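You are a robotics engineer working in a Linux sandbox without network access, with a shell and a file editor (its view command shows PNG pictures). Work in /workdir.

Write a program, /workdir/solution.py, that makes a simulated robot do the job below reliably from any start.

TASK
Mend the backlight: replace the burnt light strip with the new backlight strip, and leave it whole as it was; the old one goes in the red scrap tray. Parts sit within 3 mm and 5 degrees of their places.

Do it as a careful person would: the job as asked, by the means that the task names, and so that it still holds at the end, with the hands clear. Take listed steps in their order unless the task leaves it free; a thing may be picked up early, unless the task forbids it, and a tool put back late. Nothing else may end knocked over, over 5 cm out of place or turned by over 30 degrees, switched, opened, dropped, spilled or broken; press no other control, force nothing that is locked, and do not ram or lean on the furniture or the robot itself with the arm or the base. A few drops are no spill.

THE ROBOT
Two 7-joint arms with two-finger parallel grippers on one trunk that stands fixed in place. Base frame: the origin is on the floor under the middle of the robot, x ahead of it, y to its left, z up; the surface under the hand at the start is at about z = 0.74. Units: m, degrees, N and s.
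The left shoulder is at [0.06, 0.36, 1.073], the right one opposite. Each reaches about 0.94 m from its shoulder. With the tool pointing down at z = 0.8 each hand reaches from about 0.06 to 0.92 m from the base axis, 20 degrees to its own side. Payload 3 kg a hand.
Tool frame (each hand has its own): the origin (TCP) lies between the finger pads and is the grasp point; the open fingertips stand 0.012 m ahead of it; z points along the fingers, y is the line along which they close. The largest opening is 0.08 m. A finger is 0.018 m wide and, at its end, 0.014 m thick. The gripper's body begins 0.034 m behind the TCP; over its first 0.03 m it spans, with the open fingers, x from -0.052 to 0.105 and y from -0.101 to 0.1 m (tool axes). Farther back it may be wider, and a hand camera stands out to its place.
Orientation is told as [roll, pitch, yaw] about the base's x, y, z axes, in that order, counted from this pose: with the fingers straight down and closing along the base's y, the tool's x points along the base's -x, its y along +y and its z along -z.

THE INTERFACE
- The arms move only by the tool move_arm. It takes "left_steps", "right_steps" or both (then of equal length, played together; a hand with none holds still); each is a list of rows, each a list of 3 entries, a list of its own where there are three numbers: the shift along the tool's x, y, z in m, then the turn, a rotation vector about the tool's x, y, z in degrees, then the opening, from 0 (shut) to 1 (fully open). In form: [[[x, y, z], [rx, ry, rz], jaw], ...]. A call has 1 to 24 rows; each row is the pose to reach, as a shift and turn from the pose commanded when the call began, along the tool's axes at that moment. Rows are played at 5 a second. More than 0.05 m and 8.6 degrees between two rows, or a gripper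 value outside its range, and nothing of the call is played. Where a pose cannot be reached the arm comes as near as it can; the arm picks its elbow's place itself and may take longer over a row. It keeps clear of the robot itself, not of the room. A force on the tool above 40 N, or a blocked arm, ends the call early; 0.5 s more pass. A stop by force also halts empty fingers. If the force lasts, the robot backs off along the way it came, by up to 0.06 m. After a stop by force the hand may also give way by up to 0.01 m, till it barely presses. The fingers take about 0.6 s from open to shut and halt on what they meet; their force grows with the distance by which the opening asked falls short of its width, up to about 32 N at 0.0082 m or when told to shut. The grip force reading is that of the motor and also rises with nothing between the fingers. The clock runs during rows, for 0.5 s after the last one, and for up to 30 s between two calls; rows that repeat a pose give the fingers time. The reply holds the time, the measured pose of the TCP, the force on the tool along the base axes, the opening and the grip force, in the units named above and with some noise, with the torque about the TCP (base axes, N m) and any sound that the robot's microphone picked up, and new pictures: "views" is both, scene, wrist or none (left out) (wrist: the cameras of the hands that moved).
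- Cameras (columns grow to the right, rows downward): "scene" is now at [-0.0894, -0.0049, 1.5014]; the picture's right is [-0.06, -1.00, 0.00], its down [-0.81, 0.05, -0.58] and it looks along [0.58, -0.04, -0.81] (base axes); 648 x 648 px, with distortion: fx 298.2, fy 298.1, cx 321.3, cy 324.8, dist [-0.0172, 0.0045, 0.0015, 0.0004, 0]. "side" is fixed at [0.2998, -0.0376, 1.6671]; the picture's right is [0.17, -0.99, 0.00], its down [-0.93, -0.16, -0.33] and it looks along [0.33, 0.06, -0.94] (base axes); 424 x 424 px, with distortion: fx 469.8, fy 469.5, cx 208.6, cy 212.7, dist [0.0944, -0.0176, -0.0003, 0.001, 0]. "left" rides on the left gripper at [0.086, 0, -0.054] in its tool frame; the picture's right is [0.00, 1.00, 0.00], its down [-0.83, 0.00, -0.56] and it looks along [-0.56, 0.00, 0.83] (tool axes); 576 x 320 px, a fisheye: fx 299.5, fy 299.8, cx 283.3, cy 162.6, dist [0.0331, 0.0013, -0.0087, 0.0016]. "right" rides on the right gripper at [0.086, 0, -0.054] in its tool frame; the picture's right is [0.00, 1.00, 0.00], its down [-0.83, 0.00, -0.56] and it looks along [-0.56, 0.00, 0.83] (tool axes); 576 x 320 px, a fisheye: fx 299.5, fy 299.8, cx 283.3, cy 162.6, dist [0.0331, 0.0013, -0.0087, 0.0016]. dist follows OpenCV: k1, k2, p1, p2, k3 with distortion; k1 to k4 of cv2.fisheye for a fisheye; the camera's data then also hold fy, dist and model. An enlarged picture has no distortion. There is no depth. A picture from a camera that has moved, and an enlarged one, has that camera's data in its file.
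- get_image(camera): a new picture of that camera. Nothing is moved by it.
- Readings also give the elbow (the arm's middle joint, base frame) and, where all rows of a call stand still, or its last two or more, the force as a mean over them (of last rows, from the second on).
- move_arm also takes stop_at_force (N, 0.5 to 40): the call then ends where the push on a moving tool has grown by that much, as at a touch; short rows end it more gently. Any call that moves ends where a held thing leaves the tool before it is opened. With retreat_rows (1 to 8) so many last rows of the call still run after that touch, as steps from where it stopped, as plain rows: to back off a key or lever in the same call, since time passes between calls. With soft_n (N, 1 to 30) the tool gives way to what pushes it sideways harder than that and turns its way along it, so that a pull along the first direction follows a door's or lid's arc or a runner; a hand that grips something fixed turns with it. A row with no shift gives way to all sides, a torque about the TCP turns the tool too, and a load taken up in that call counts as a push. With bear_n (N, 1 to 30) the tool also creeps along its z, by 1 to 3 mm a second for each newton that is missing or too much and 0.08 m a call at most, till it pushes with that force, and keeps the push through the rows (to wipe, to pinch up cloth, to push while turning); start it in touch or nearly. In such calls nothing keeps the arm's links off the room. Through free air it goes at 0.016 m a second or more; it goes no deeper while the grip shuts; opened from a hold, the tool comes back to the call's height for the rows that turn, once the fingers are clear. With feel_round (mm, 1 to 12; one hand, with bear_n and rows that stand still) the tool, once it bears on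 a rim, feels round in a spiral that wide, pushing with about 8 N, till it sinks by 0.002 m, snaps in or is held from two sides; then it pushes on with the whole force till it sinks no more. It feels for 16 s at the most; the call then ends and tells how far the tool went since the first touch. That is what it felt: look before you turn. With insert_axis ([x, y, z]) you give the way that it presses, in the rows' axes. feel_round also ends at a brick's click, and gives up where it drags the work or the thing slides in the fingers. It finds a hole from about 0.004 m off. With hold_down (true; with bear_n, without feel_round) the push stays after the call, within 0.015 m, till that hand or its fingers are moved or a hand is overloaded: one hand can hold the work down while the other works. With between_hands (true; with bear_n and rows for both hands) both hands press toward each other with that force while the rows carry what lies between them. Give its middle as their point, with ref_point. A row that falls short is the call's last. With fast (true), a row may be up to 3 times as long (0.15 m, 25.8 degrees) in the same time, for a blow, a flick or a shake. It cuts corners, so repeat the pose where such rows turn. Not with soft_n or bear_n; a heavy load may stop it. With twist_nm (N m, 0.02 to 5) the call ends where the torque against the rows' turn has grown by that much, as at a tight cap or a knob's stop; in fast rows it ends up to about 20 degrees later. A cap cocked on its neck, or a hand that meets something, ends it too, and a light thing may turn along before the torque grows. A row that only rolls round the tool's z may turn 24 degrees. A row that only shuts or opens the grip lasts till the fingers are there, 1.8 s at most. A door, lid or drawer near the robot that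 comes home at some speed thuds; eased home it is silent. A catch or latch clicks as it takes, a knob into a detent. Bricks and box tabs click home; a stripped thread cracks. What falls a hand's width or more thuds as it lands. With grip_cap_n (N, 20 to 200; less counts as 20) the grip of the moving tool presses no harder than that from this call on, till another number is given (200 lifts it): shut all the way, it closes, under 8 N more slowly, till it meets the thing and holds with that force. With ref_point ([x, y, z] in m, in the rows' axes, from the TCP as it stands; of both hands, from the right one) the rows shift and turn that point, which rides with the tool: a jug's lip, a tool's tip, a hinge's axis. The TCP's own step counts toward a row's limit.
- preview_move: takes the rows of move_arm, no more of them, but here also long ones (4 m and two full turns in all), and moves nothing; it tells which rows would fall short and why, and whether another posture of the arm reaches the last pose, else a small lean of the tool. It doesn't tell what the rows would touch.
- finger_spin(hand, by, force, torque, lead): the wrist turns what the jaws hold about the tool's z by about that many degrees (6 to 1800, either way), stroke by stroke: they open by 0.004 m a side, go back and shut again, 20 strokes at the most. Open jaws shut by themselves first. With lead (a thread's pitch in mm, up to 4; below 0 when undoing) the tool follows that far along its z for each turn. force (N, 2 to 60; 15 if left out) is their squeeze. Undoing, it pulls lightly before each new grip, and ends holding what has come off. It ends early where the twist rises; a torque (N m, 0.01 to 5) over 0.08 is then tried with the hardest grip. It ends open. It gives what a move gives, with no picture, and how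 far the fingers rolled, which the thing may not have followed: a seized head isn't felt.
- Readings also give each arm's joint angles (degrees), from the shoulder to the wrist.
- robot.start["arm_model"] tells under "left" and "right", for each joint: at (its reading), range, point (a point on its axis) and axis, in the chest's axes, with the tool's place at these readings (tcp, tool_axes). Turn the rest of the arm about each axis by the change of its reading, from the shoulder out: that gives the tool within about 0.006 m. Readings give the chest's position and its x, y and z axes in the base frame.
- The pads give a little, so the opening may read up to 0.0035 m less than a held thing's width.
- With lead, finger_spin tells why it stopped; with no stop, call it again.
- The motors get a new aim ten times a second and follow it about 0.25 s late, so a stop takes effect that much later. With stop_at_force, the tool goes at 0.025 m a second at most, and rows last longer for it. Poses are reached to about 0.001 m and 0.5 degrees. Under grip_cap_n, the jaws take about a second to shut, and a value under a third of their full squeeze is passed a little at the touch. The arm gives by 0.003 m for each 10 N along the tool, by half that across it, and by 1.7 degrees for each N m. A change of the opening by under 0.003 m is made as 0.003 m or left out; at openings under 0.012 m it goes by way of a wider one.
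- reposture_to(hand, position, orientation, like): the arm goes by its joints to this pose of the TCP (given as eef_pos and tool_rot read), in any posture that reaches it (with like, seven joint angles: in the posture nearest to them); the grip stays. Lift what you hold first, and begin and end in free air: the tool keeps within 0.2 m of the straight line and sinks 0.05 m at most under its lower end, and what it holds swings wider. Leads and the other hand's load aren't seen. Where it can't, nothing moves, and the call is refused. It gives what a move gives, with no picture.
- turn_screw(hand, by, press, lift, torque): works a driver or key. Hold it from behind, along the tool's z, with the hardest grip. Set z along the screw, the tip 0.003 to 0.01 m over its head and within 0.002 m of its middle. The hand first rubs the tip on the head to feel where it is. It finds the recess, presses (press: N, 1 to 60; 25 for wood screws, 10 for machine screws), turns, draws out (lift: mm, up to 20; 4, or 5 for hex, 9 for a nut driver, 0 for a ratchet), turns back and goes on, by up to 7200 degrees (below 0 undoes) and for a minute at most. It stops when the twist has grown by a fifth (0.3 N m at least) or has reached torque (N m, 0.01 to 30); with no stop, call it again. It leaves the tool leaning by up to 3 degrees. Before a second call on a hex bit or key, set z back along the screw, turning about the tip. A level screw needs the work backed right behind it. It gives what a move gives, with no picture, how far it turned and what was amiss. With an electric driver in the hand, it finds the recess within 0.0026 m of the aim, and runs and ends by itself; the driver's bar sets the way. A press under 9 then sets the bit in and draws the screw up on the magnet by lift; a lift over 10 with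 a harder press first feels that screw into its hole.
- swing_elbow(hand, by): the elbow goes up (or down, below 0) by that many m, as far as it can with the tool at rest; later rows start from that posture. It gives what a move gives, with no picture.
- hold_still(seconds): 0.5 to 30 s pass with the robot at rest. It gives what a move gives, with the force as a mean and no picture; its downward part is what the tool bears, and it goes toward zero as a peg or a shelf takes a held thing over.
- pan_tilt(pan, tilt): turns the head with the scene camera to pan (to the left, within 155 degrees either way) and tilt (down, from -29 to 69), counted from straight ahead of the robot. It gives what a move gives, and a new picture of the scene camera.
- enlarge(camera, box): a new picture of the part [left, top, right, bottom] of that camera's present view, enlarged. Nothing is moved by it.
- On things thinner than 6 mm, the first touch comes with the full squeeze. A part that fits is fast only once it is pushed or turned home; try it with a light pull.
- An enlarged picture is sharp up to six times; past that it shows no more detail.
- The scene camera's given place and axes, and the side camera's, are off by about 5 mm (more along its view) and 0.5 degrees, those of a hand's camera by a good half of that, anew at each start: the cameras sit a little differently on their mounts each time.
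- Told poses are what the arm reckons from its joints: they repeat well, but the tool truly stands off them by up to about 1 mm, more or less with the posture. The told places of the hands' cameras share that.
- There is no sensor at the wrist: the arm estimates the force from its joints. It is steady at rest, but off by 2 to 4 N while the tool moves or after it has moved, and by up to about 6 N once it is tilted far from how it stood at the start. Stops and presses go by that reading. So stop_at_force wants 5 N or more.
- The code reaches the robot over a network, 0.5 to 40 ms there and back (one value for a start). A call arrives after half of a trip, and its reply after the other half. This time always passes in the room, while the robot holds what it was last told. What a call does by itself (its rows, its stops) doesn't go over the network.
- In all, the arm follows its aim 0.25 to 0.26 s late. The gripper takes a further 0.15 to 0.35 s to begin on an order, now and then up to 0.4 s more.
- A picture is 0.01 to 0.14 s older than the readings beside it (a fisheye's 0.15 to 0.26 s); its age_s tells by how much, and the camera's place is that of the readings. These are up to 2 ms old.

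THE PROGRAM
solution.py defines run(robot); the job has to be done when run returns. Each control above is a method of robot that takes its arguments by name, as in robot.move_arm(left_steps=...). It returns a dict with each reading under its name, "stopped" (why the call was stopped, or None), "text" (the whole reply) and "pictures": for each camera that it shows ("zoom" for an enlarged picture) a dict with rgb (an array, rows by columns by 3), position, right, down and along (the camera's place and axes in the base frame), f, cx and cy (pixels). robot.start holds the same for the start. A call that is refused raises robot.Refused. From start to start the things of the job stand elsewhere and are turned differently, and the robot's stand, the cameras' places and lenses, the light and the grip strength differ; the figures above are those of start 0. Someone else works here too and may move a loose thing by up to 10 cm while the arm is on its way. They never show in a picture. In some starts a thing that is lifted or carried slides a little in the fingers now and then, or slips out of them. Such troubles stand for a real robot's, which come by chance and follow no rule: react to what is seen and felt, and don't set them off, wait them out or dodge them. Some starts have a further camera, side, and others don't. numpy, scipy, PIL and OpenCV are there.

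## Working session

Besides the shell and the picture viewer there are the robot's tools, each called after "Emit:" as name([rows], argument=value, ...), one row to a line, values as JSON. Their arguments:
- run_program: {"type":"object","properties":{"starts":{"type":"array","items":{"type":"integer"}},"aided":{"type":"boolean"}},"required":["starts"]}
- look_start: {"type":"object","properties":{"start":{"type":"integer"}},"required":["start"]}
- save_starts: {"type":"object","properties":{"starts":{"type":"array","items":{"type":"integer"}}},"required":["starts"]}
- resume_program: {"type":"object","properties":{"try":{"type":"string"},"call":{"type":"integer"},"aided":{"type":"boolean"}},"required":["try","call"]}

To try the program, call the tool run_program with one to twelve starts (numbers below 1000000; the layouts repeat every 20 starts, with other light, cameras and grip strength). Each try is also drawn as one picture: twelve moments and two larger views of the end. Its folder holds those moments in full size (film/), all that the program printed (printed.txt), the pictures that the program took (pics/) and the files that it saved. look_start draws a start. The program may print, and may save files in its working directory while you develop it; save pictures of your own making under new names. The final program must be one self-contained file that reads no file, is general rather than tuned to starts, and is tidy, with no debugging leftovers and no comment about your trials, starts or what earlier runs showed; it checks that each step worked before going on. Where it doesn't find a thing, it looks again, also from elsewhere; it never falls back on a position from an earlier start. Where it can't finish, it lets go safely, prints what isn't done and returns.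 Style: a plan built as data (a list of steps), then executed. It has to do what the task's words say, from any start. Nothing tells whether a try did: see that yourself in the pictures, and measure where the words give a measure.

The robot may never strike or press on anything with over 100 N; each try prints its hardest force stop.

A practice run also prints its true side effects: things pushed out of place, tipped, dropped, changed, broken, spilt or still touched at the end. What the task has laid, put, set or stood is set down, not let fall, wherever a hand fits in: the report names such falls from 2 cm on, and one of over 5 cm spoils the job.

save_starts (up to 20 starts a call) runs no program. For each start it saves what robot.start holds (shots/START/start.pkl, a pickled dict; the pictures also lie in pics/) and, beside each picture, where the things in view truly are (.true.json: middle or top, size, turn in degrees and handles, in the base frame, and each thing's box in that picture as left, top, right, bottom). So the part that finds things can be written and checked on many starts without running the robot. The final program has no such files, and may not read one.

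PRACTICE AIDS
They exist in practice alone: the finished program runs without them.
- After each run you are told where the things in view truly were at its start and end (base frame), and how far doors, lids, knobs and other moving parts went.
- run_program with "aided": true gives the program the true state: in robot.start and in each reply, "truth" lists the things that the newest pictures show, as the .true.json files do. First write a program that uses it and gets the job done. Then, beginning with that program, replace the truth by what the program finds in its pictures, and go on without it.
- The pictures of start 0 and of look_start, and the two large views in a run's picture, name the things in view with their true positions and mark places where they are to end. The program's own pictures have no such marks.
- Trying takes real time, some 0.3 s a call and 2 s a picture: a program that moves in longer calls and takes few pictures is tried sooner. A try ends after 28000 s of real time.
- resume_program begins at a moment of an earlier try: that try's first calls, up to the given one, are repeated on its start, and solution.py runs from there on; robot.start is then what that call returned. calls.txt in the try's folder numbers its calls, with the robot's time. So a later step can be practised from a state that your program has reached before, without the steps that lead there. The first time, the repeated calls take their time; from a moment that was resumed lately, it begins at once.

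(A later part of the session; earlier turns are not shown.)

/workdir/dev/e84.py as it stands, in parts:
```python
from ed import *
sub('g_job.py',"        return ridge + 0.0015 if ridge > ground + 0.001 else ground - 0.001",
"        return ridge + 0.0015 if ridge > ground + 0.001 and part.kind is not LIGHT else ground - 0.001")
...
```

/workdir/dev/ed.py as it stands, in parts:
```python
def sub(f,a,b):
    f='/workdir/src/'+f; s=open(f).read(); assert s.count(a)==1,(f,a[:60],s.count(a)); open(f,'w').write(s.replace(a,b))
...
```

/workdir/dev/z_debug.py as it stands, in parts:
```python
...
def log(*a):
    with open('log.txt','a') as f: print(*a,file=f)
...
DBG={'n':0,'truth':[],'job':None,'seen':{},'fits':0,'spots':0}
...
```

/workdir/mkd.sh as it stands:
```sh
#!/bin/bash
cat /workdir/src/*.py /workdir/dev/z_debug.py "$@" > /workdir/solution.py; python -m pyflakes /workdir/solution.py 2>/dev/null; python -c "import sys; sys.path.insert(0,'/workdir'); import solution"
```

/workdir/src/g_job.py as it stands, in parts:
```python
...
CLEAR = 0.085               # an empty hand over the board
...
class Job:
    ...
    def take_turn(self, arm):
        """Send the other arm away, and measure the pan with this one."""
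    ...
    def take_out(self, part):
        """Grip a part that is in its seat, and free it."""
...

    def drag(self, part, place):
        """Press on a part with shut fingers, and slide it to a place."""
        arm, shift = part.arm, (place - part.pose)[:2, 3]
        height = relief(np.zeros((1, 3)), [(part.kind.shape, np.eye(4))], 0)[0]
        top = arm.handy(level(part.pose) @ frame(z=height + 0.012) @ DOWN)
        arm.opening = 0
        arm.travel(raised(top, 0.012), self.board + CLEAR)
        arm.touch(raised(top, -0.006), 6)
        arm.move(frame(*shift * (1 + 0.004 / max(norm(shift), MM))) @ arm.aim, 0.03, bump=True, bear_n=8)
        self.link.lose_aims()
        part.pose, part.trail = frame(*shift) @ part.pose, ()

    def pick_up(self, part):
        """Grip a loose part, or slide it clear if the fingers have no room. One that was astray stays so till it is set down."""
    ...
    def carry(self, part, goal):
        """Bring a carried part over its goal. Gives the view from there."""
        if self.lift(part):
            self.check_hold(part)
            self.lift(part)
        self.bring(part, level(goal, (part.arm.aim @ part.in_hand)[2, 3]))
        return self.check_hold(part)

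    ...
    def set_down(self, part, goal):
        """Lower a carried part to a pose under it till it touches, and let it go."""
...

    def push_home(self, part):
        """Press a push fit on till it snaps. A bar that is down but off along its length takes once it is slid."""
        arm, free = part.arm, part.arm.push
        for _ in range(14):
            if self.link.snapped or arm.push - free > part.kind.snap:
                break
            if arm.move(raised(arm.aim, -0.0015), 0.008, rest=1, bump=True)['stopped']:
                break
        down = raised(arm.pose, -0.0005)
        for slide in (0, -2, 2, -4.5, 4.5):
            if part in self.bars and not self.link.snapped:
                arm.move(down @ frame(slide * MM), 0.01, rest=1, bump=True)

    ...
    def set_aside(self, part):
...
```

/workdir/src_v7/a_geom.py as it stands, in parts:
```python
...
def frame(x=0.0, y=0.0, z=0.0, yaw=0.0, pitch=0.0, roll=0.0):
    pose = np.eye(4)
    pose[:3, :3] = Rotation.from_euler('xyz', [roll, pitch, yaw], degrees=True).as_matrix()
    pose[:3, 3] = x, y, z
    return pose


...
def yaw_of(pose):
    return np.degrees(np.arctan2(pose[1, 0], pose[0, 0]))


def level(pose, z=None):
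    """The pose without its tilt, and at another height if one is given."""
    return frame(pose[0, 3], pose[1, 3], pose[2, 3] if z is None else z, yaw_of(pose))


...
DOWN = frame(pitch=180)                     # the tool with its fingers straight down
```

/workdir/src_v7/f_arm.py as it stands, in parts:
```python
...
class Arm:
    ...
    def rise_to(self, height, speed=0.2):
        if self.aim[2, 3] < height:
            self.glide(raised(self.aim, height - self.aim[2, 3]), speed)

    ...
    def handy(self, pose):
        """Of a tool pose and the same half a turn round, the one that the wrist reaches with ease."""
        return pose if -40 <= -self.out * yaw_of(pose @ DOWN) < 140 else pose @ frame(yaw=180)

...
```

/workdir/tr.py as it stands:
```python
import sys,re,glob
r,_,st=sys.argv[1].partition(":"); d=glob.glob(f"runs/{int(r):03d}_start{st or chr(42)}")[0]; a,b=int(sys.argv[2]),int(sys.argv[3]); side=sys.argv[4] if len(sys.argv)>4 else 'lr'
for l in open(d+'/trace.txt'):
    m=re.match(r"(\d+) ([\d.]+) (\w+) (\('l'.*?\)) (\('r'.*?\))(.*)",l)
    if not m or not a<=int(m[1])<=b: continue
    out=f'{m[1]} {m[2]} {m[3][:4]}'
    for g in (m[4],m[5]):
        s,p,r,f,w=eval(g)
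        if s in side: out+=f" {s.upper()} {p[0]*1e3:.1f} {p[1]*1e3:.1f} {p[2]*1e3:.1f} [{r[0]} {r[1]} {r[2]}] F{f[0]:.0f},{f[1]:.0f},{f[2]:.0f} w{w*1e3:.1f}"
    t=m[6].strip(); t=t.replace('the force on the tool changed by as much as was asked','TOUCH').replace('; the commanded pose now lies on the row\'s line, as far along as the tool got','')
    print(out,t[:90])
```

```bash
cd /workdir && for d in runs/033_* runs/034_*; do echo $d $(awk '/^== /{p=($0 ~ /put_in (left|right) rim/)} p' $d/log.txt | grep -o 'pan #[0-9]* f[0-9]* \[[^]]*\] s=[^ ]*' | sed 's/.*s=//' | tr '\n' ' '); done; cat dev/z_debug.py
```

```text
runs/033_start31
runs/033_start32
runs/033_start33
runs/033_start34
runs/033_start35
runs/033_start36
runs/033_start37
runs/033_start38
runs/033_start39
runs/033_start40
runs/034_start0
runs/034_start1
runs/034_start2
runs/034_start3
runs/034_start4
runs/034_start5
runs/034_start6
runs/034_start7
runs/034_start8
runs/034_start9


# ======================= practice instrumentation (not part of the final program) =======================
import pickle, re, traceback, functools
def log(*a):
    with open('log.txt','a') as f: print(*a,file=f)
def sh(g): return '['+' '.join(f'{v:.1f}' for v in g[:3]*1e3)+' | '+' '.join(f'{v:.2f}' for v in g[3:]/DEG)+']'
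DBG={'n':0,'truth':[],'job':None,'seen':{},'fits':0,'spots':0}
TN={'right rim bar':'short','left rim bar':'short','near rim bar':'long','far rim bar':'long','diffuser':'diffuser','left support pin':'pin','right support pin':'pin','burnt strip':'burnt','new strip':'new back','pan':'backlight pan','tray':'red scrap'}
def true_of(name,pose):
    ts=[t for t in DBG['truth'] if TN.get(name,name) in t['name']]
    if not ts: return None
    return min(ts,key=lambda t:0 if pose is None else norm(np.array(t['centre'][:2])-pose[:2,3]))
def tr(name,pose):
    t=true_of(name,pose)
    if not t or t.get('old'): return ''
    return f"T({(t['centre'][0]-pose[0,3])*1e3:.0f},{(t['centre'][1]-pose[1,3])*1e3:.0f},{(t['foot_top_z'][0]-pose[2,3])*1e3:.0f} yaw {(t['yaw']-yaw_of(pose)+45)%90-45:.0f} tilt {t['tilt']})"
_call=Link.call
def call(self,control,**a):
    DBG['n']+=1
    try: r=_call(self,control,**a)
    except self.robot.Refused as e: log('  REFUSED',control,a.get('hand'),a.get('position'),e); raise
    if r.get('truth'):
        names={t['name'] for t in r['truth']}
        DBG['truth']=r['truth']+[dict(t,old=True) for t in (DBG['truth'] or self.robot.start.get('truth') or []) if t['name'] not in names]
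        for t in r['truth']:
            if any(k in t['name'] for k in ('pan','red scrap','leaflet','cloth')):
                v=np.array(t['centre']); o=DBG['seen'].get(t['name'])
                if o is not None and norm(v-o)>0.0065: log('  ## MOVED',t['name'],np.round((v-o)*1e3),t.get('yaw'))
                DBG['seen'][t['name']]=v
    ex=[l for l in r['text'].split('\n') if not l.startswith(('left_','right_','clock','chest','head ')) and 'joints allow' not in l and 'stops so far' not in l and 'picture' not in l]
    ex=' | '.join(ex)
    if ex and control in('move_arm','reposture_to','hold_still','swing_elbow') and ('heard' in ex or control!='hold_still' and 'as much as was asked' not in ex): log(f"  #{DBG['n']} t={r['clock']}",ex[:260])
    with open('trace.txt','a') as f:
        g=self.readings; print(DBG['n'],g['clock'],control,*[(s[0],g[s+'_eef_pos'],g[s+'_tool_rot'],g[s+'_wrist_force'],g[s+'_gripper_width']) for s in ('left','right')],ex[:400],g['left_elbow'],g['right_elbow'],file=f)
    return r
Link.call=call
def vdump(view):
    if not hasattr(view,'png'): view.png=cv2.imencode('.png',view.rgb.astype(np.uint8))[1]
    return dict(n=DBG['n'],png=view.png,told=view.pose,pose=view.pose,focal=view.focal,centre=view.centre,model=view.model,dist=view.dist,fingers=[(dict(boxes=s.boxes),p) for s,p in view.fingers],truth=DBG['truth'])
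_fit=fit
def fit(view,group,guess,spread,blockers):
    pose,s=_fit(view,group,guess,spread,blockers); DBG['last']=(gap(guess,pose),s,len(Edges(view,group,pose,blockers).points),pose); DBG['fits']+=1
    with open('fits.pkl','ab') as f: pickle.dump(dict(vdump(view),group=[(dict(s.__dict__),p) for s,p in group],guess=guess,spread=spread,blockers=[(dict(boxes=s.boxes),p) for s,p in blockers],result=pose,support=s),f)
    if group[0][0] is TRAY: log('  tray',lastfit('tray'))
    return pose,s
_spot=spot
def spot(view,shape,near,blockers,reach=0.15):
    pose,s=_spot(view,shape,near,blockers,reach)
    name=[n for n,x in (('pan',PAN),('pan',OPEN_PAN),('tray',TRAY),('strip',STRIP),('long',LONG_BAR),('short',SHORT_BAR),('pin',CAP),('diffuser',DIFFUSER)) if x is shape][0]
    with open('spots.pkl','ab') as f: pickle.dump(dict(vdump(view),shape=dict(shape.__dict__),near=near,reach=reach,blockers=[(dict(boxes=s.boxes,patch=s.patch),p) for s,p in blockers],result=pose,score=s),f)
    log(f"  spot {name} #{DBG['n']} p{DBG['spots']} s={s:.2f} {sh(gap(near,pose))} {tr(name,pose)}"); DBG['spots']+=1
    return pose,s
def wrap(name,after=None,before=None):
    f=getattr(Job,name)
    @functools.wraps(f)
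    def g(self,*a,**k):
        if before: before(self,*a)
        r=f(self,*a,**k)
        if after: after(self,r,*a)
        return r
    setattr(Job,name,g)
def lastfit(n): g,s,c,p=DBG['last']; return f"#{DBG['n']} f{DBG['fits']-1} {sh(g)} s={s:.2f}/{c} {tr(n,p)}"
wrap('fit_pan',lambda j,r,arm,*a:log('  pan',arm.side[0],lastfit('pan')))
wrap('fit_part',lambda j,r,p,*a:p.in_hand is None and log('  held' if p.in_hand is not None else '  part',lastfit(p.name),f'w={p.arm.width*1e3:.1f}'))
wrap('calibrate_camera',lambda j,r,arm:log('  fix',sh(gap(np.eye(4),arm.fix)),'pan',np.round(j.pan[:3,3],4)))
wrap('carry_out',before=lambda j,n,a,*s:log(f"== {a.__name__} {getattr(s[0],'name',getattr(s[0],'side','')) if s else ''} #{DBG['n']} t={j.link.readings['clock']}"))
wrap('let_go',before=lambda j,p,q:log(f"  let go z={(j.place_of(p)[2,3]-j.board)*1e3:.1f}"))
wrap('check_hold',lambda j,r,p:log('  hold',f"#{DBG['n']} f{DBG['fits']-2}",sh(gap(np.eye(4),p.grip@p.in_hand)),tr(p.name,j.place_of(p)),f'w={p.arm.width*1e3:.1f}','ASKEW'*bool(p.astray)))
wrap('find_burnt_strip',lambda j,r:log('  ROW',j.row))
wrap('track_down',lambda j,r,p:log('  GUESSES',p.name,[(np.round((inv(j.bench)@g)[:3,3]*1e3).astype(int).tolist(),round(yaw_of(g))) for g in r]))
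_yellow=yellowness
def yellowness(*a):
    y=_yellow(*a); log(f'    yellow {y:.2f}'); return y
_peck=Job.peck
def peck(self,part,goal):
    arm=part.arm; touch=arm.touch
    def t(*a,**k):
        r=touch(*a,**k); log('  touch',sh(gap(goal,self.place_of(part))),f'F={arm.push:.0f}'); return r
    arm.touch=t
    try: r=_peck(self,part,goal)
    finally: del arm.touch
    log('  home' if r else '  miss',sh(gap(goal,self.place_of(part))),f'F={arm.push:.0f}'); return r
Job.peck=peck
_swing=Arm.swing
def swing(self,goal):
    _swing(self,goal); DBG.setdefault('sw'+self.side,[]).append((self.pose-goal)[:3,3]*1e3)
Arm.swing=swing
_pull=Job.pull_off
def pull(self,part):
    arm=part.arm; h=self.other(arm); f0=arm.push; z0=arm.pose[2,3]; rec=[]; mv=arm.move
    def move(*a,**k):
        rec.append((round(f0-arm.push),round(h.push),round(float(arm.pose[2,3]-z0)*1e3,1))); return mv(*a,**k)
    arm.move=move
    try: _pull(self,part)
    finally: del arm.move; log('  PULL',part.name,'max',max([r[0] for r in rec]+[0]),'last',rec[-2:],'n',len(rec))
Job.pull_off=pull
_print=print
def print(*a,**k):
    if 'file' not in k: log('  TROUBLE',str(a[0]).split(': ',1)[-1],*a[1:],f"#{DBG['n']}")
    _print(*a,**k)
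_run=run
def run(robot):
    try: _run(robot); log('END',robot.hold_still(seconds=.5)['clock'],[(np.round(np.mean(DBG[k],0),2),np.round(np.std(DBG[k],0),2)) for k in ('swleft','swright') if k in DBG])
    except Exception: log('CRASH',traceback.format_exc()[-900:])
_td=Job.track_down
def track_down(self,part):
    try: return _td(self,part)
    finally:
        t=true_of(part.name,part.pose)
        if t: log('  TRUE',part.name,np.round(apply(inv(self.bench),[*t['centre'][:2],t['foot_top_z'][0]])*1e3).astype(int).tolist(),'h',round((t['foot_top_z'][1]-t['foot_top_z'][0])*1e3),'yaw',t['yaw'],'tilt',t['tilt'],'old'*bool(t.get('old')))
Job.track_down=track_down
wrap('drag',lambda j,r,p,q:log(f"  DRAG F={p.arm.push:.0f} to",np.round((inv(j.bench)@p.pose)[:3,3]*1e3).astype(int).tolist()))

_ends=ends_show
def ends_show(*a):
    r=_ends(*a)
    if not r: log('  TROUBLE ends do not show')
    return r

_mv=Arm.move; _gl=Arm.glide
def ev(*a):
    with open('moves.pkl','ab') as f: pickle.dump(a,f)
def mv(self,goal,speed=0.2,rest=0,bump=False,**o):
    a=self.aim
    try: r=_mv(self,goal,speed,rest,bump,**o)
    except Trouble: ev(self.side,'lost',DBG['n'],a,self.aim,self.pose,speed,goal); raise
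    ev(self.side,'move' if not r['stopped'] else 'touch' if 'stop_at_force' in o and 'the force on the tool' in r['stopped'] else 'lost',DBG['n'],a,self.aim,self.pose,speed,goal); return r
def gl(self,*a,**k):
    _gl(self,*a,**k); ev(self.side,'glide',DBG['n'],None,self.aim,self.pose,0,None)
Arm.move=mv; Arm.glide=gl
_sw2=Arm.swing
def sw2(self,goal):
    _sw2(self,goal); ev(self.side,'swing',DBG['n'],None,self.aim,self.pose,0,goal)
Arm.swing=sw2
_la=Link.lose_aims
def la(self):
    _la(self)
    for a in self.arms: ev(a.side,'reset',DBG['n'],None,a.aim,a.pose,0,None)
Link.lose_aims=la
wrap('feel_diffuser',lambda j,r,*a:log(f'  felt {(r-j.board)*1e3:.1f}'))
_stance=stance
def stance(view,patch,near):
    r=_stance(view,patch,near); p=frame(r[0],r[1],near[2,3]); t=true_of('pin',p) or {}
    with open('caps.pkl','ab') as f: pickle.dump(dict(vdump(view),near=near,result=r),f)
    if DBG.get('stn')!=DBG['n']: log(f"  {'cap' if r[2] is None and t.get('tilt',0)<20 else 'STANCE'} #{DBG['n']} tip {r[2]} {sh(gap(near,p))[:-18]}]",tr('pin',p),t.get('yaw'))
    DBG['stn']=DBG['n']; return r
wrap('best_grip',lambda j,r,p:log('  GRIP',sh(gap(p.pose@p.grip,r)),f'low {j.lowest(p,r)*1e3:.1f}'))
wrap('take_stock',before=lambda j:log('  STOCK'))
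wrap('tip_over',before=lambda j,c:log('  TIP',c.kind.leans,f"#{DBG['n']}"))
wrap('stand_up',before=lambda j,c:log('  STAND UP',f"#{DBG['n']}"),after=lambda j,r,c:log('  STOOD'))
```

```bash
cd /workdir && for d in runs/033_* runs/034_*; do echo $d $(awk '/^== /{p=($0 ~ /put_in (left|right) rim/)} p' $d/log.txt | grep '^  pan ' | grep -o 's=[^ ]*' | sed 's/.*s=//' | tr '\n' ' '); done; ls runs/034_start2 runs/034_start2/pics | head -30
```

```text
runs/033_start31 0.98/173 1.00/10 0.95/186 1.00/10
runs/033_start32 0.92/169 1.00/9 0.94/187 1.00/10
runs/033_start33 0.98/169 1.00/9 0.94/184 1.00/9
runs/033_start34 0.97/170 1.00/9 0.97/189 1.00/10
runs/033_start35
runs/033_start36 0.94/172 1.00/10 0.97/184 1.00/9
runs/033_start37 1.00/172 1.00/10 0.98/186 1.00/10
runs/033_start38 0.99/177 1.00/10 0.95/187 1.00/10
runs/033_start39 0.99/171 1.00/10 0.99/187 1.00/10
runs/033_start40
runs/034_start0
runs/034_start1
runs/034_start2 0.98/123 0.95/140 0.45/22 0.98/141 0.45/20 0.99/141 0.43/21 0.99/140 0.45/22 0.99/139 0.45/22 0.99/139 1.00/20 1.00/22 1.00/22 1.00/22 0.99/142 0.45/22
runs/034_start3 0.98/130 0.73/22 0.95/158 0.94/156 0.96/26
runs/034_start4 0.99/170 1.00/9 0.96/185 0.96/185 1.00/9
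runs/034_start5
runs/034_start6 0.99/170 1.00/9 0.98/186 1.00/10
runs/034_start7 0.99/169 0.99/172 1.00/10 1.00/9 1.00/9 1.00/9 1.00/173 1.00/10 1.00/10 1.00/10 1.00/10 0.99/173 1.00/10 1.00/10 1.00/10 1.00/10 0.98/173 1.00/10 1.00/10 1.00/10 1.00/10 1.00/173 1.00/10 1.00/10 1.00/10 1.00/10 0.98/171 1.00/10 1.00/10 1.00/10 1.00/10 0.98/172 1.00/10 1.00/10 1.00/10 1.00/10 0.99/172 1.00/9
runs/034_start8 0.98/173 1.00/10 0.96/188 1.00/10
runs/034_start9
runs/034_start2:
calls.txt
caps.pkl
film
film.png
fits.pkl
log.txt
moves.pkl
pics
printed.txt
solution.py
spots.pkl
trace.txt

runs/034_start2/pics:
000_left.json
000_left.png
000_right.json
000_right.png
000_scene.json
000_scene.png
000_side.json
000_side.png
003_scene.json
003_scene.png
010_right.json
010_right.png
019_right.json
019_right.png
023_right.json
```

```bash
cd /workdir/dev && cat > e85.py <<'EOF'
from ed import *
sub('g_job.py','''    def drag(self, part, place):
        """Press on a part with shut fingers, and slide it to a place."""''','''    def drag(self, part, place, aside=0.0):
        """Press on a part with shut fingers, on its middle or so far aside along its x, and move it to a place."""''')
sub('g_job.py',"top = arm.handy(level(part.pose) @ frame(z=height + 0.012) @ DOWN)","top = arm.handy(level(part.pose) @ frame(aside, 0, height + 0.012) @ DOWN)")
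sub('g_job.py','''    def push_home(self, part):''','''    def roll_over(self, bar):
        """Lay a bar on the seated diffuser, and roll it on to its next side with the fingertips on its edge."""
        place = self.pan @ frame(z=0.029, yaw=yaw_of(bar.seat))
        self.carry(bar, place)
        self.set_down(bar, place)
        bar.astray = True
        self.drag(bar, bar.pose @ frame(0.012), 0.012)

    def push_home(self, part):''')
EOF
python e85.py && cat > x_roll.py <<'EOF'

# experiment: roll bars on the diffuser
def roll4(self,part):
    self.take_turn(part.arm); self.take_out(part)
    for k in range(4):
        self.roll_over(part); log('  ROLLED',k,f"#{DBG['n']}")
        part.arm.rise_to(self.board+CLEAR)
        self.pick_up(part)
    self.set_aside(part)
Job.roll4=roll4
_plan=Job.plan
def plan(self):
    which=int(abs(sum(self.link.robot.start['pictures']['scene']['position']))*1e6)%2
    return _plan(self)[:4]+[('roll',self.roll4,b) for b in (self.bars[which],self.bars[2+which])]
Job.plan=plan
ATTEMPTS=1
EOF
cd .. && ./mkd.sh dev/x_roll.py
```

```text
(no output)
```

Emit:
run_program(starts=[1,2,3,4], aided=true)

```text
start 1: the program ran to its end; ended at 156 s after 97 calls; force stops 0; side effects: none; picture: runs/035_start1/film.png
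truly, at the start (base frame, m): new backlight strip middle [0.567, 0.135, 0.763], turned 0.0 degrees; framed diffuser middle [0.597, -0.09, 0.782], turned -90.0 degrees; long rim bar middle [0.506, -0.09, 0.786], turned -90.0 degrees; long rim bar middle [0.688, -0.09, 0.786], turned -90.0 degrees; short rim bar middle [0.597, 0.061, 0.786], turned -90.0 degrees; short rim bar middle [0.597, -0.241, 0.786], turned -90.0 degrees; backlight scrap top [0.602, 0.211, 0.752], turned 88.0 degrees; red scrap tray middle [0.602, 0.211, 0.759], turned 88.0 degrees; repair board middle [0.567, -0.12, 0.749], turned -90.0 degrees; backlight pan middle [0.597, -0.09, 0.768], turned -90.0 degrees; yellow cloth middle [0.77, 0.484, 0.76], its own corners [[0.677, 0.553, 0.741], [0.712, 0.452, 0.741], [0.833, 0.389, 0.741], [0.763, 0.57, 0.758]], 22% lying open; leaflet middle [0.893, -0.078, 0.873], turned -95.0 degrees
truly, at the end (base frame, m): new backlight strip middle [0.567, 0.135, 0.763], turned 0.0 degrees; framed diffuser middle [0.598, -0.091, 0.782], turned -90.0 degrees; long rim bar middle [0.506, -0.09, 0.786], turned -90.0 degrees; long rim bar middle [0.688, -0.09, 0.786], turned -90.0 degrees; short rim bar middle [0.597, 0.061, 0.786], turned -90.0 degrees; short rim bar middle [0.598, -0.101, 0.783], turned -133.0 degrees; backlight scrap top [0.602, 0.211, 0.752], turned 88.0 degrees; backlight pan middle [0.597, -0.09, 0.768], turned -90.0 degrees; repair board middle [0.567, -0.12, 0.749], turned -90.0 degrees; red scrap tray middle [0.602, 0.211, 0.759], turned 88.0 degrees; leaflet middle [0.893, -0.078, 0.873], turned -95.0 degrees; yellow cloth middle [0.77, 0.484, 0.76], its own corners [[0.677, 0.553, 0.741], [0.712, 0.452, 0.741], [0.833, 0.389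, 0.741], [0.763, 0.57, 0.758]], 22% lying open

start 2: the program ran to its end; ended at 154 s after 95 calls; force stops 0; side effects: none; picture: runs/035_start2/film.png
truly, at the start (base frame, m): new backlight strip middle [0.467, 0.185, 0.763], turned 0.0 degrees; framed diffuser middle [0.497, -0.04, 0.782], turned -90.0 degrees; long rim bar middle [0.406, -0.04, 0.786], turned -90.0 degrees; long rim bar middle [0.588, -0.04, 0.786], turned -90.0 degrees; short rim bar middle [0.497, 0.111, 0.786], turned -90.0 degrees; short rim bar middle [0.497, -0.191, 0.786], turned -90.0 degrees; backlight scrap top [0.467, 0.295, 0.752], turned -90.0 degrees; leaflet middle [0.756, -0.128, 0.873], turned -88.0 degrees; red scrap tray middle [0.467, 0.295, 0.759], turned -90.0 degrees; backlight pan middle [0.497, -0.04, 0.768], turned -90.0 degrees; repair board middle [0.467, -0.07, 0.749], turned -90.0 degrees; yellow cloth middle [0.67, 0.534, 0.76], its own corners [[0.577, 0.603, 0.741], [0.612, 0.502, 0.741], [0.733, 0.439, 0.741], [0.663, 0.62, 0.758]], 22% lying open
truly, at the end (base frame, m): new backlight strip middle [0.467, 0.185, 0.763], turned 0.0 degrees; framed diffuser middle [0.497, -0.041, 0.782], turned -90.0 degrees; long rim bar middle [0.406, -0.04, 0.786], turned -90.0 degrees; long rim bar middle [0.588, -0.041, 0.786], turned -90.0 degrees; short rim bar middle [0.497, 0.111, 0.786], turned -90.0 degrees; short rim bar middle [0.497, -0.048, 0.783], turned -134.0 degrees; backlight scrap top [0.467, 0.295, 0.752], turned -90.0 degrees; backlight pan middle [0.497, -0.04, 0.768], turned -90.0 degrees; repair board middle [0.467, -0.07, 0.749], turned -90.0 degrees; red scrap tray middle [0.467, 0.295, 0.759], turned -90.0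 degrees; leaflet middle [0.756, -0.128, 0.873], turned -88.0 degrees; yellow cloth middle [0.67, 0.534, 0.76], its own corners [[0.577, 0.603, 0.741], [0.612, 0.502, 0.741], [0.733, 0.439, 0.741], [0.663, 0.62, 0.758]], 22% lying open

start 3: the program ran to its end; ended at 143 s after 89 calls; force stops 0; side effects: none; picture: runs/035_start3/film.png
truly, at the start (base frame, m): new backlight strip middle [0.617, 0.135, 0.763], turned 0.0 degrees; framed diffuser middle [0.647, -0.09, 0.782], turned -90.0 degrees; long rim bar middle [0.556, -0.09, 0.786], turned -90.0 degrees; long rim bar middle [0.738, -0.09, 0.786], turned -90.0 degrees; short rim bar middle [0.647, 0.061, 0.786], turned -90.0 degrees; short rim bar middle [0.647, -0.241, 0.786], turned -90.0 degrees; backlight scrap top [0.617, 0.245, 0.752], turned -90.0 degrees; red scrap tray middle [0.617, 0.245, 0.759], turned -90.0 degrees; repair board middle [0.617, -0.12, 0.749], turned -90.0 degrees; backlight pan middle [0.647, -0.09, 0.768], turned -90.0 degrees
truly, at the end (base frame, m): new backlight strip middle [0.617, 0.135, 0.763], turned 0.0 degrees; framed diffuser middle [0.647, -0.09, 0.782], turned -90.0 degrees; long rim bar middle [0.556, -0.09, 0.786], turned -90.0 degrees; long rim bar middle [0.738, -0.09, 0.786], turned -90.0 degrees; short rim bar middle [0.647, 0.061, 0.786], turned -90.0 degrees; short rim bar middle [0.647, -0.099, 0.783], turned -133.0 degrees; backlight scrap top [0.617, 0.245, 0.752], turned -90.0 degrees; backlight pan middle [0.647, -0.09, 0.768], turned -90.0 degrees; repair board middle [0.617, -0.12, 0.749], turned -90.0 degrees; red scrap tray middle [0.617, 0.245, 0.759], turned -90.0 degrees; leaflet middle [0.918, -0.211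, 0.873], turned -89.0 degrees; yellow cloth middle [0.82, 0.484, 0.76], its own corners [[0.727, 0.553, 0.741], [0.762, 0.452, 0.741], [0.883, 0.389, 0.741], [0.813, 0.57, 0.758]], 22% lying open

start 4: the program ran to its end; ended at 146 s after 89 calls; force stops 0; side effects: none; picture: runs/035_start4/film.png
truly, at the start (base frame, m): new backlight strip middle [0.517, 0.085, 0.763], turned 0.0 degrees; framed diffuser middle [0.547, -0.14, 0.782], turned -90.0 degrees; long rim bar middle [0.456, -0.14, 0.786], turned -90.0 degrees; long rim bar middle [0.638, -0.14, 0.786], turned -90.0 degrees; short rim bar middle [0.547, 0.011, 0.786], turned -90.0 degrees; short rim bar middle [0.547, -0.291, 0.786], turned -90.0 degrees; backlight scrap top [0.517, 0.195, 0.752], turned -90.0 degrees; red scrap tray middle [0.517, 0.195, 0.759], turned -90.0 degrees; backlight pan middle [0.547, -0.14, 0.768], turned -90.0 degrees; repair board middle [0.517, -0.17, 0.749], turned -90.0 degrees; leaflet middle [0.824, -0.093, 0.873], turned -90.0 degrees; yellow cloth middle [0.72, 0.434, 0.76], its own corners [[0.627, 0.503, 0.741], [0.662, 0.402, 0.741], [0.783, 0.339, 0.741], [0.713, 0.52, 0.758]], 22% lying open
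truly, at the end (base frame, m): new backlight strip middle [0.517, 0.085, 0.763], turned 0.0 degrees; framed diffuser middle [0.547, -0.14, 0.782], turned -90.0 degrees; long rim bar middle [0.456, -0.14, 0.786], turned -90.0 degrees; long rim bar middle [0.638, -0.14, 0.786], turned -90.0 degrees; short rim bar middle [0.547, 0.011, 0.786], turned -90.0 degrees; short rim bar middle [0.547, -0.15, 0.783], turned -133.0 degrees; backlight scrap top [0.517, 0.195, 0.752], turned -90.0 degrees; backlight pan middle [0.547, -0.14, 0.768], turned -90.0 degrees; repair board middle [0.517, -0.17, 0.749], turned -90.0 degrees; red scrap tray middle [0.517, 0.195, 0.759], turned -90.0 degrees; leaflet middle [0.824, -0.093, 0.873], turned -90.0 degrees; yellow cloth middle [0.72, 0.434, 0.76], its own corners [[0.627, 0.503, 0.741], [0.662, 0.402, 0.741], [0.783, 0.339, 0.741], [0.713, 0.52, 0.758]], 22% lying open
```

```bash
cd /workdir && for s in 1 3; do sed -n '/== roll4/,$p' runs/035_start$s/log.txt | cut -c1-200; done; python tr.py 35:1 70 97 r | cut -c1-130
```

```text
== roll4 right rim bar #50 t=94.4
  pan r #55 f10 [0.3 0.1 -0.1 | 0.04 0.03 -0.13] s=0.97/211 T(-0,0,-0 yaw 0 tilt 0)
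  #77 t=131.1 heard: pop
  PULL right rim bar max 12 last [(10, 10, 1.0), (12, 12, 1.3)] n 6
  hold #84 f11 [-0.0 -0.4 -0.2 | -1.38 -0.00 -0.15] T(1,-0,-0 yaw 0 tilt 0) w=11.8 
  hold #87 f13 [-0.0 -0.4 -0.1 | -1.45 -0.00 -0.19] T(-0,0,-2 yaw -0 tilt 1) w=11.8 
  let go z=30.6
CRASH  log('END',robot.hold_still(seconds=.5)['clock'],[(np.round(np.mean(DBG[k],0),2),np.round(np.std(DBG[k],0),2)) for k in ('swleft','swright') if k in DBG])
         ~~~~^^^^^^^
  File "solution.py", line 1393, in run
    while steps and job.carry_out(*steps[0]):
                    ~~~~~~~~~~~~~^^^^^^^^^^^
  File "solution.py", line 1456, in g
    r=f(self,*a,**k)
  File "solution.py", line 1374, in carry_out
    action(*arguments)
    ~~~~~~^^^^^^^^^^^^
  File "solution.py", line 1554, in roll4
    self.roll_over(part); log('  ROLLED',k,f"#{DBG['n']}")
    ~~~~~~~~~~~~~~^^^^^^
  File "solution.py", line 1169, in roll_over
    self.drag(bar, bar.pose @ frame(0.012), 0.012)
    ~~~~~~~~~^^^^^^^^^^^^^^^^^^^^^^^^^^^^^^^^^^^^^
  File "solution.py", line 1457, in g
    if after: after(self,r,*a)
              ~~~~~^^^^^^^^^^^
TypeError: <lambda>() takes 4 positional arguments but 5 were given

== roll4 right rim bar #48 t=89.6
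  pan r #53 f10 [0.6 0.4 0.5 | 0.04 0.01 0.25] s=0.95/219 T(-1,-0,-0 yaw -0 tilt 0)
  #69 t=118.2 heard: pop
  PULL right rim bar max 6 last [(6, 9, 0.2), (6, 10, 0.8)] n 4
  hold #76 f11 [0.1 -0.8 0.6 | -1.30 0.00 0.08] T(-0,0,0 yaw -0 tilt 0) w=11.6 
  hold #79 f13 [0.2 -0.8 0.6 | -1.33 0.00 -0.02] T(0,-0,-1 yaw 0 tilt 1) w=11.6 
  let go z=30.1
CRASH  log('END',robot.hold_still(seconds=.5)['clock'],[(np.round(np.mean(DBG[k],0),2),np.round(np.std(DBG[k],0),2)) for k in ('swleft','swright') if k in DBG])
         ~~~~^^^^^^^
  File "solution.py", line 1393, in run
    while steps and job.carry_out(*steps[0]):
                    ~~~~~~~~~~~~~^^^^^^^^^^^
  File "solution.py", line 1456, in g
    r=f(self,*a,**k)
  File "solution.py", line 1374, in carry_out
    action(*arguments)
    ~~~~~~^^^^^^^^^^^^
  File "solution.py", line 1554, in roll4
    self.roll_over(part); log('  ROLLED',k,f"#{DBG['n']}")
    ~~~~~~~~~~~~~~^^^^^^
  File "solution.py", line 1169, in roll_over
    self.drag(bar, bar.pose @ frame(0.012), 0.012)
    ~~~~~~~~~^^^^^^^^^^^^^^^^^^^^^^^^^^^^^^^^^^^^^
  File "solution.py", line 1457, in g
    if after: after(self,r,*a)
              ~~~~~^^^^^^^^^^^
TypeError: <lambda>() takes 4 positional arguments but 5 were given

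70 123.3 move R 596.9 -241.6 792.9 [-0.1 0.0 -0.2] F3,-1,-6 w11.8 [0.3609, 0.3011, 1.1839] [0.2999, -0.4949, 1.248]
71 124.4 move R 596.9 -241.6 792.9 [-0.1 0.0 -0.2] F3,-1,-9 w11.8 [0.3609, 0.3011, 1.1839] [0.2999, -0.4949, 1.248]
72 125.6 move R 596.7 -241.4 793.8 [-0.2 0.0 -0.2] F2,1,-9 w11.8 [0.3609, 0.3011, 1.1839] [0.3, -0.495, 1.249]
73 126.7 move R 596.8 -241.5 794.4 [-0.3 0.0 -0.2] F2,1,-11 w11.8 [0.361, 0.301, 1.1847] [0.3002, -0.4941, 1.249]
74 127.8 move R 596.8 -241.7 794.1 [-0.2 0.0 -0.2] F-0,-0,-12 w11.8 [0.3612, 0.3011, 1.184] [0.3, -0.495, 1.2491]
75 128.9 move R 596.8 -241.6 794.9 [-0.3 0.0 -0.2] F1,0,-13 w11.8 [0.3608, 0.3011, 1.185] [0.3001, -0.4942, 1.2501]
76 130.0 move R 596.8 -241.7 794.8 [-0.2 0.0 -0.2] F2,0,-13 w11.8 [0.3608, 0.3011, 1.185] [0.3, -0.495, 1.2499]
77 131.1 move R 596.7 -241.5 799.0 [-0.1 0.0 -0.2] F1,-2,-0 w11.8 heard: pop [0.361, 0.3009, 1.1841] [0.298, -0.4949, 1.2522]
78 132.2 move R 596.8 -241.5 798.5 [-0.1 0.0 -0.2] F1,-2,-0 w11.8 [0.357, 0.304, 1.1959] [0.298, -0.4949, 1.2522]
79 132.9 move R 596.9 -241.9 798.5 [-0.1 0.0 -0.2] F1,-1,-1 w11.8 [0.353, 0.308, 1.209] [0.298, -0.4949, 1.2522]
80 135.3 move R 597.1 -241.7 798.3 [-0.1 0.0 -0.2] F1,-2,0 w11.8 [0.2301, 0.4709, 1.329] [0.298, -0.495, 1.2512]
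81 136.3 repo R 597.1 -241.5 798.4 [-0.1 0.0 -0.2] F2,-3,1 w11.8 [0.2377, 0.503, 1.3061] [0.298, -0.495, 1.2512]
82 137.2 move R 596.9 -241.9 810.4 [-0.1 0.0 -0.2] F1,-2,0 w11.8 [0.2377, 0.503, 1.3061] [0.2918, -0.4951, 1.2591]
83 138.3 hold R 596.8 -241.8 810.3 [-0.1 0.0 -0.2] F0,-2,0 w11.8 [0.2377, 0.503, 1.3061] [0.2918, -0.4951, 1.2591]
84 138.3 get_ R 596.8 -241.8 810.3 [-0.1 0.0 -0.2] F0,-2,0 w11.8 taken [0.2377, 0.503, 1.3061] [0.2918, -0.4951, 1.2591]
85 140.5 move R 597.3 -90.2 810.7 [-0.2 -1.3 0.2] F0,-2,-0 w11.8 [0.2377, 0.503, 1.3061] [0.3391, -0.4161, 1.234]
86 141.6 hold R 597.2 -90.1 810.7 [-0.2 -1.3 0.2] F-1,-2,-0 w11.8 [0.239, 0.503, 1.3061] [0.3391, -0.4161, 1.234]
87 141.6 get_ R 597.2 -90.1 810.7 [-0.2 -1.3 0.2] F-1,-2,-0 w11.8 taken [0.239, 0.503, 1.3061] [0.3391, -0.4161, 1.234]
88 142.4 move R 597.6 -90.0 805.2 [-0.1 -1.3 0.2] F-0,-2,1 w11.8 [0.2379, 0.5029, 1.3058] [0.34, -0.4151, 1.2308]
89 143.4 move R 597.4 -90.3 798.6 [-0.2 -1.3 0.2] F1,-0,0 w11.8 [0.2379, 0.5029, 1.3058] [0.343, -0.414, 1.228]
90 145.1 move R 597.2 -90.5 791.9 [-0.2 -1.2 0.2] F0,-2,2 w11.8 stopped in row 6 (right hand): TOUCH [0.2379, 0.5029, 1.3058] [0.3
91 146.4 move R 597.3 -90.5 791.9 [-0.2 -1.2 0.2] F0,-2,1 w23.7 [0.2379, 0.5029, 1.3058] [0.345, -0.416, 1.2219]
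92 147.3 move R 597.2 -90.7 821.2 [-0.2 -1.4 -0.3] F1,-2,1 w23.7 [0.2388, 0.5031, 1.3061] [0.335, -0.4181, 1.2397]
93 148.7 move R 597.1 -89.9 833.7 [-0.2 -1.4 -0.2] F1,-0,-0 w0.0 [0.2381, 0.5031, 1.3059] [0.3309, -0.4179, 1.246]
94 151.6 move R 597.3 -102.7 833.3 [-0.2 -0.2 90.2] F-1,-1,0 w0.0 [0.2379, 0.502, 1.3062] [0.3389, -0.46, 1.211]
95 152.3 move R 597.4 -102.2 814.0 [-0.3 -0.2 90.0] F1,-2,0 w0.0 [0.2379, 0.502, 1.3062] [0.3451, -0.459, 1.199]
96 154.9 move R 596.6 -102.1 801.4 [-0.2 -0.2 90.0] F1,0,2 w0.0 stopped in row 11 (right hand): TOUCH [0.2379, 0.502, 1.3062] [0.3
97 156.1 move R 597.5 -119.2 798.3 [-0.3 -0.3 90.0] F0,-0,-0 w0.0 [0.2379, 0.502, 1.3062] [0.3431, -0.4659, 1.1961]
```

```bash
cd /workdir && sed -i "s/wrap('drag',lambda j,r,p,q:/wrap('drag',lambda j,r,p,*q:/" dev/z_debug.py && sed -i "s/which=int(abs(sum(self.link.robot.start\['pictures'\]\['scene'\]\['position'\]))\*1e6)%2/which=int(abs(sum(self.link.robot.start['pictures']['scene']['position']))*1e4+.5)%2/" dev/x_roll.py && ./mkd.sh dev/x_roll.py
```

```text
(no output)
```

Emit:
run_program(starts=[1,2,3,5], aided=true)

```text
start 1: the program ran to its end; ended at 122 s after 66 calls; force stops 0; side effects: none; picture: runs/036_start1/film.png
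truly, at the start (base frame, m): new backlight strip middle [0.567, 0.135, 0.763], turned 0.0 degrees; framed diffuser middle [0.597, -0.09, 0.782], turned -90.0 degrees; long rim bar middle [0.506, -0.09, 0.786], turned -90.0 degrees; long rim bar middle [0.688, -0.09, 0.786], turned -90.0 degrees; short rim bar middle [0.597, 0.061, 0.786], turned -90.0 degrees; short rim bar middle [0.597, -0.241, 0.786], turned -90.0 degrees; backlight scrap top [0.602, 0.211, 0.752], turned 88.0 degrees; red scrap tray middle [0.602, 0.211, 0.759], turned 88.0 degrees; repair board middle [0.567, -0.12, 0.749], turned -90.0 degrees; backlight pan middle [0.597, -0.09, 0.768], turned -90.0 degrees; yellow cloth middle [0.77, 0.484, 0.76], its own corners [[0.677, 0.553, 0.741], [0.712, 0.452, 0.741], [0.833, 0.389, 0.741], [0.763, 0.57, 0.758]], 22% lying open; leaflet middle [0.893, -0.078, 0.873], turned -95.0 degrees
truly, at the end (base frame, m): new backlight strip middle [0.567, 0.135, 0.763], turned 0.0 degrees; framed diffuser middle [0.597, -0.09, 0.782], turned -90.0 degrees; long rim bar middle [0.506, -0.09, 0.786], turned -90.0 degrees; long rim bar middle [0.688, -0.09, 0.786], turned -90.0 degrees; short rim bar middle [0.597, 0.061, 0.786], turned -90.0 degrees; short rim bar middle [0.597, -0.241, 0.786], turned -90.0 degrees; backlight scrap top [0.602, 0.211, 0.752], turned 88.0 degrees; red scrap tray middle [0.602, 0.211, 0.759], turned 88.0 degrees; white lead plug middle [0.696, -0.643, 0.752], turned 0.0 degrees; backlight pan middle [0.597, -0.09, 0.768], turned -90.0 degrees; grey lead plug middle [0.683, -0.703, 0.752], turned -2.0 degrees; white lead middle [0.79, -0.643, 0.751]; repair board middle [0.567, -0.12, 0.749], turned -90.0 degrees; yellow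 cloth middle [0.77, 0.484, 0.76], its own corners [[0.677, 0.553, 0.741], [0.712, 0.452, 0.741], [0.833, 0.389, 0.741], [0.763, 0.57, 0.758]], 22% lying open; blue lead plug middle [0.653, -0.758, 0.752], turned -4.0 degrees; lead board middle [0.79, -0.698, 0.744], turned -90.0 degrees
Could not calibrate the left camera: the pan cannot be measured.
Not done: calibrate the left camera; find the new strip; roll; roll

start 2: the program ran to its end; ended at 523 s after 367 calls; force stops 0; side effects: none; picture: runs/036_start2/film.png
truly, at the start (base frame, m): new backlight strip middle [0.467, 0.185, 0.763], turned 0.0 degrees; framed diffuser middle [0.497, -0.04, 0.782], turned -90.0 degrees; long rim bar middle [0.406, -0.04, 0.786], turned -90.0 degrees; long rim bar middle [0.588, -0.04, 0.786], turned -90.0 degrees; short rim bar middle [0.497, 0.111, 0.786], turned -90.0 degrees; short rim bar middle [0.497, -0.191, 0.786], turned -90.0 degrees; backlight scrap top [0.467, 0.295, 0.752], turned -90.0 degrees; leaflet middle [0.756, -0.128, 0.873], turned -88.0 degrees; red scrap tray middle [0.467, 0.295, 0.759], turned -90.0 degrees; backlight pan middle [0.497, -0.04, 0.768], turned -90.0 degrees; repair board middle [0.467, -0.07, 0.749], turned -90.0 degrees; yellow cloth middle [0.67, 0.534, 0.76], its own corners [[0.577, 0.603, 0.741], [0.612, 0.502, 0.741], [0.733, 0.439, 0.741], [0.663, 0.62, 0.758]], 22% lying open
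truly, at the end (base frame, m): new backlight strip middle [0.467, 0.185, 0.763], turned 0.0 degrees; framed diffuser middle [0.498, -0.04, 0.782], turned -90.0 degrees; long rim bar middle [0.406, -0.04, 0.786], turned -90.0 degrees; long rim bar middle [0.315, -0.068, 0.754], turned -90.0 degrees; short rim bar middle [0.352, 0.047, 0.754], turned 0.0 degrees; short rim bar middle [0.497, -0.192, 0.786], turned -90.0 degrees; backlight scrap top [0.467, 0.295, 0.752], turned -90.0 degrees; repair board middle [0.467, -0.07, 0.749], turned -90.0 degrees; red scrap tray middle [0.467, 0.295, 0.759], turned -90.0 degrees; backlight pan middle [0.498, -0.04, 0.768], turned -90.0 degrees; yellow cloth middle [0.67, 0.534, 0.76], its own corners [[0.577, 0.603, 0.741], [0.612, 0.502, 0.741], [0.733, 0.439, 0.741], [0.663, 0.62, 0.758]], 22% lying open; leaflet middle [0.756, -0.128, 0.873], turned -88.0 degrees

start 3: the program ran to its end; ended at 508 s after 357 calls; force stops 0; side effects: none; picture: runs/036_start3/film.png
truly, at the start (base frame, m): new backlight strip middle [0.617, 0.135, 0.763], turned 0.0 degrees; framed diffuser middle [0.647, -0.09, 0.782], turned -90.0 degrees; long rim bar middle [0.556, -0.09, 0.786], turned -90.0 degrees; long rim bar middle [0.738, -0.09, 0.786], turned -90.0 degrees; short rim bar middle [0.647, 0.061, 0.786], turned -90.0 degrees; short rim bar middle [0.647, -0.241, 0.786], turned -90.0 degrees; backlight scrap top [0.617, 0.245, 0.752], turned -90.0 degrees; red scrap tray middle [0.617, 0.245, 0.759], turned -90.0 degrees; repair board middle [0.617, -0.12, 0.749], turned -90.0 degrees; backlight pan middle [0.647, -0.09, 0.768], turned -90.0 degrees
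truly, at the end (base frame, m): new backlight strip middle [0.617, 0.135, 0.763], turned 0.0 degrees; framed diffuser middle [0.647, -0.09, 0.782], turned -90.0 degrees; long rim bar middle [0.557, -0.09, 0.786], turned -90.0 degrees; long rim bar middle [0.464, -0.12, 0.754], turned -90.0 degrees; short rim bar middle [0.503, 0.0, 0.754], turned 180.0 degrees; short rim bar middle [0.648, -0.241, 0.786], turned -90.0 degrees; backlight scrap top [0.617, 0.245, 0.752], turned -90.0 degrees; repair board middle [0.617, -0.12, 0.749], turned -90.0 degrees; red scrap tray middle [0.617, 0.245, 0.759], turned -90.0 degrees; backlight pan middle [0.648, -0.09, 0.768], turned -90.0 degrees; yellow cloth middle [0.82, 0.484, 0.76], its own corners [[0.727, 0.553, 0.741], [0.762, 0.452, 0.741], [0.883, 0.389, 0.741], [0.813, 0.57, 0.758]], 22% lying open

start 5: the program ran to its end; ended at 517 s after 358 calls; force stops 0; side effects: none; picture: runs/036_start5/film.png
truly, at the start (base frame, m): new backlight strip middle [0.517, 0.085, 0.763], turned 0.0 degrees; framed diffuser middle [0.547, -0.14, 0.782], turned -90.0 degrees; long rim bar middle [0.456, -0.14, 0.786], turned -90.0 degrees; long rim bar middle [0.638, -0.14, 0.786], turned -90.0 degrees; short rim bar middle [0.547, 0.011, 0.786], turned -90.0 degrees; short rim bar middle [0.547, -0.291, 0.786], turned -90.0 degrees; backlight scrap top [0.517, 0.195, 0.752], turned -90.0 degrees; repair board middle [0.517, -0.17, 0.749], turned -90.0 degrees; red scrap tray middle [0.517, 0.195, 0.759], turned -90.0 degrees; backlight pan middle [0.547, -0.14, 0.768], turned -90.0 degrees; leaflet middle [0.811, -0.156, 0.873], turned -90.0 degrees
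truly, at the end (base frame, m): new backlight strip middle [0.517, 0.085, 0.763], turned 0.0 degrees; framed diffuser middle [0.548, -0.141, 0.782], turned -90.0 degrees; long rim bar middle [0.456, -0.14, 0.786], turned -90.0 degrees; long rim bar middle [0.365, -0.169, 0.754], turned -90.0 degrees; short rim bar middle [0.403, -0.053, 0.754], turned -155.0 degrees; short rim bar middle [0.547, -0.292, 0.786], turned -90.0 degrees; backlight scrap top [0.517, 0.195, 0.752], turned -90.0 degrees; repair board middle [0.517, -0.17, 0.749], turned -90.0 degrees; red scrap tray middle [0.517, 0.195, 0.759], turned -90.0 degrees; backlight pan middle [0.547, -0.14, 0.768], turned -90.0 degrees; yellow cloth middle [0.72, 0.434, 0.76], its own corners [[0.627, 0.504, 0.741], [0.662, 0.402, 0.741], [0.782, 0.339, 0.741], [0.713, 0.52, 0.758]], 22% lying open; leaflet middle [0.811, -0.156, 0.873], turned -90.0 degrees
```

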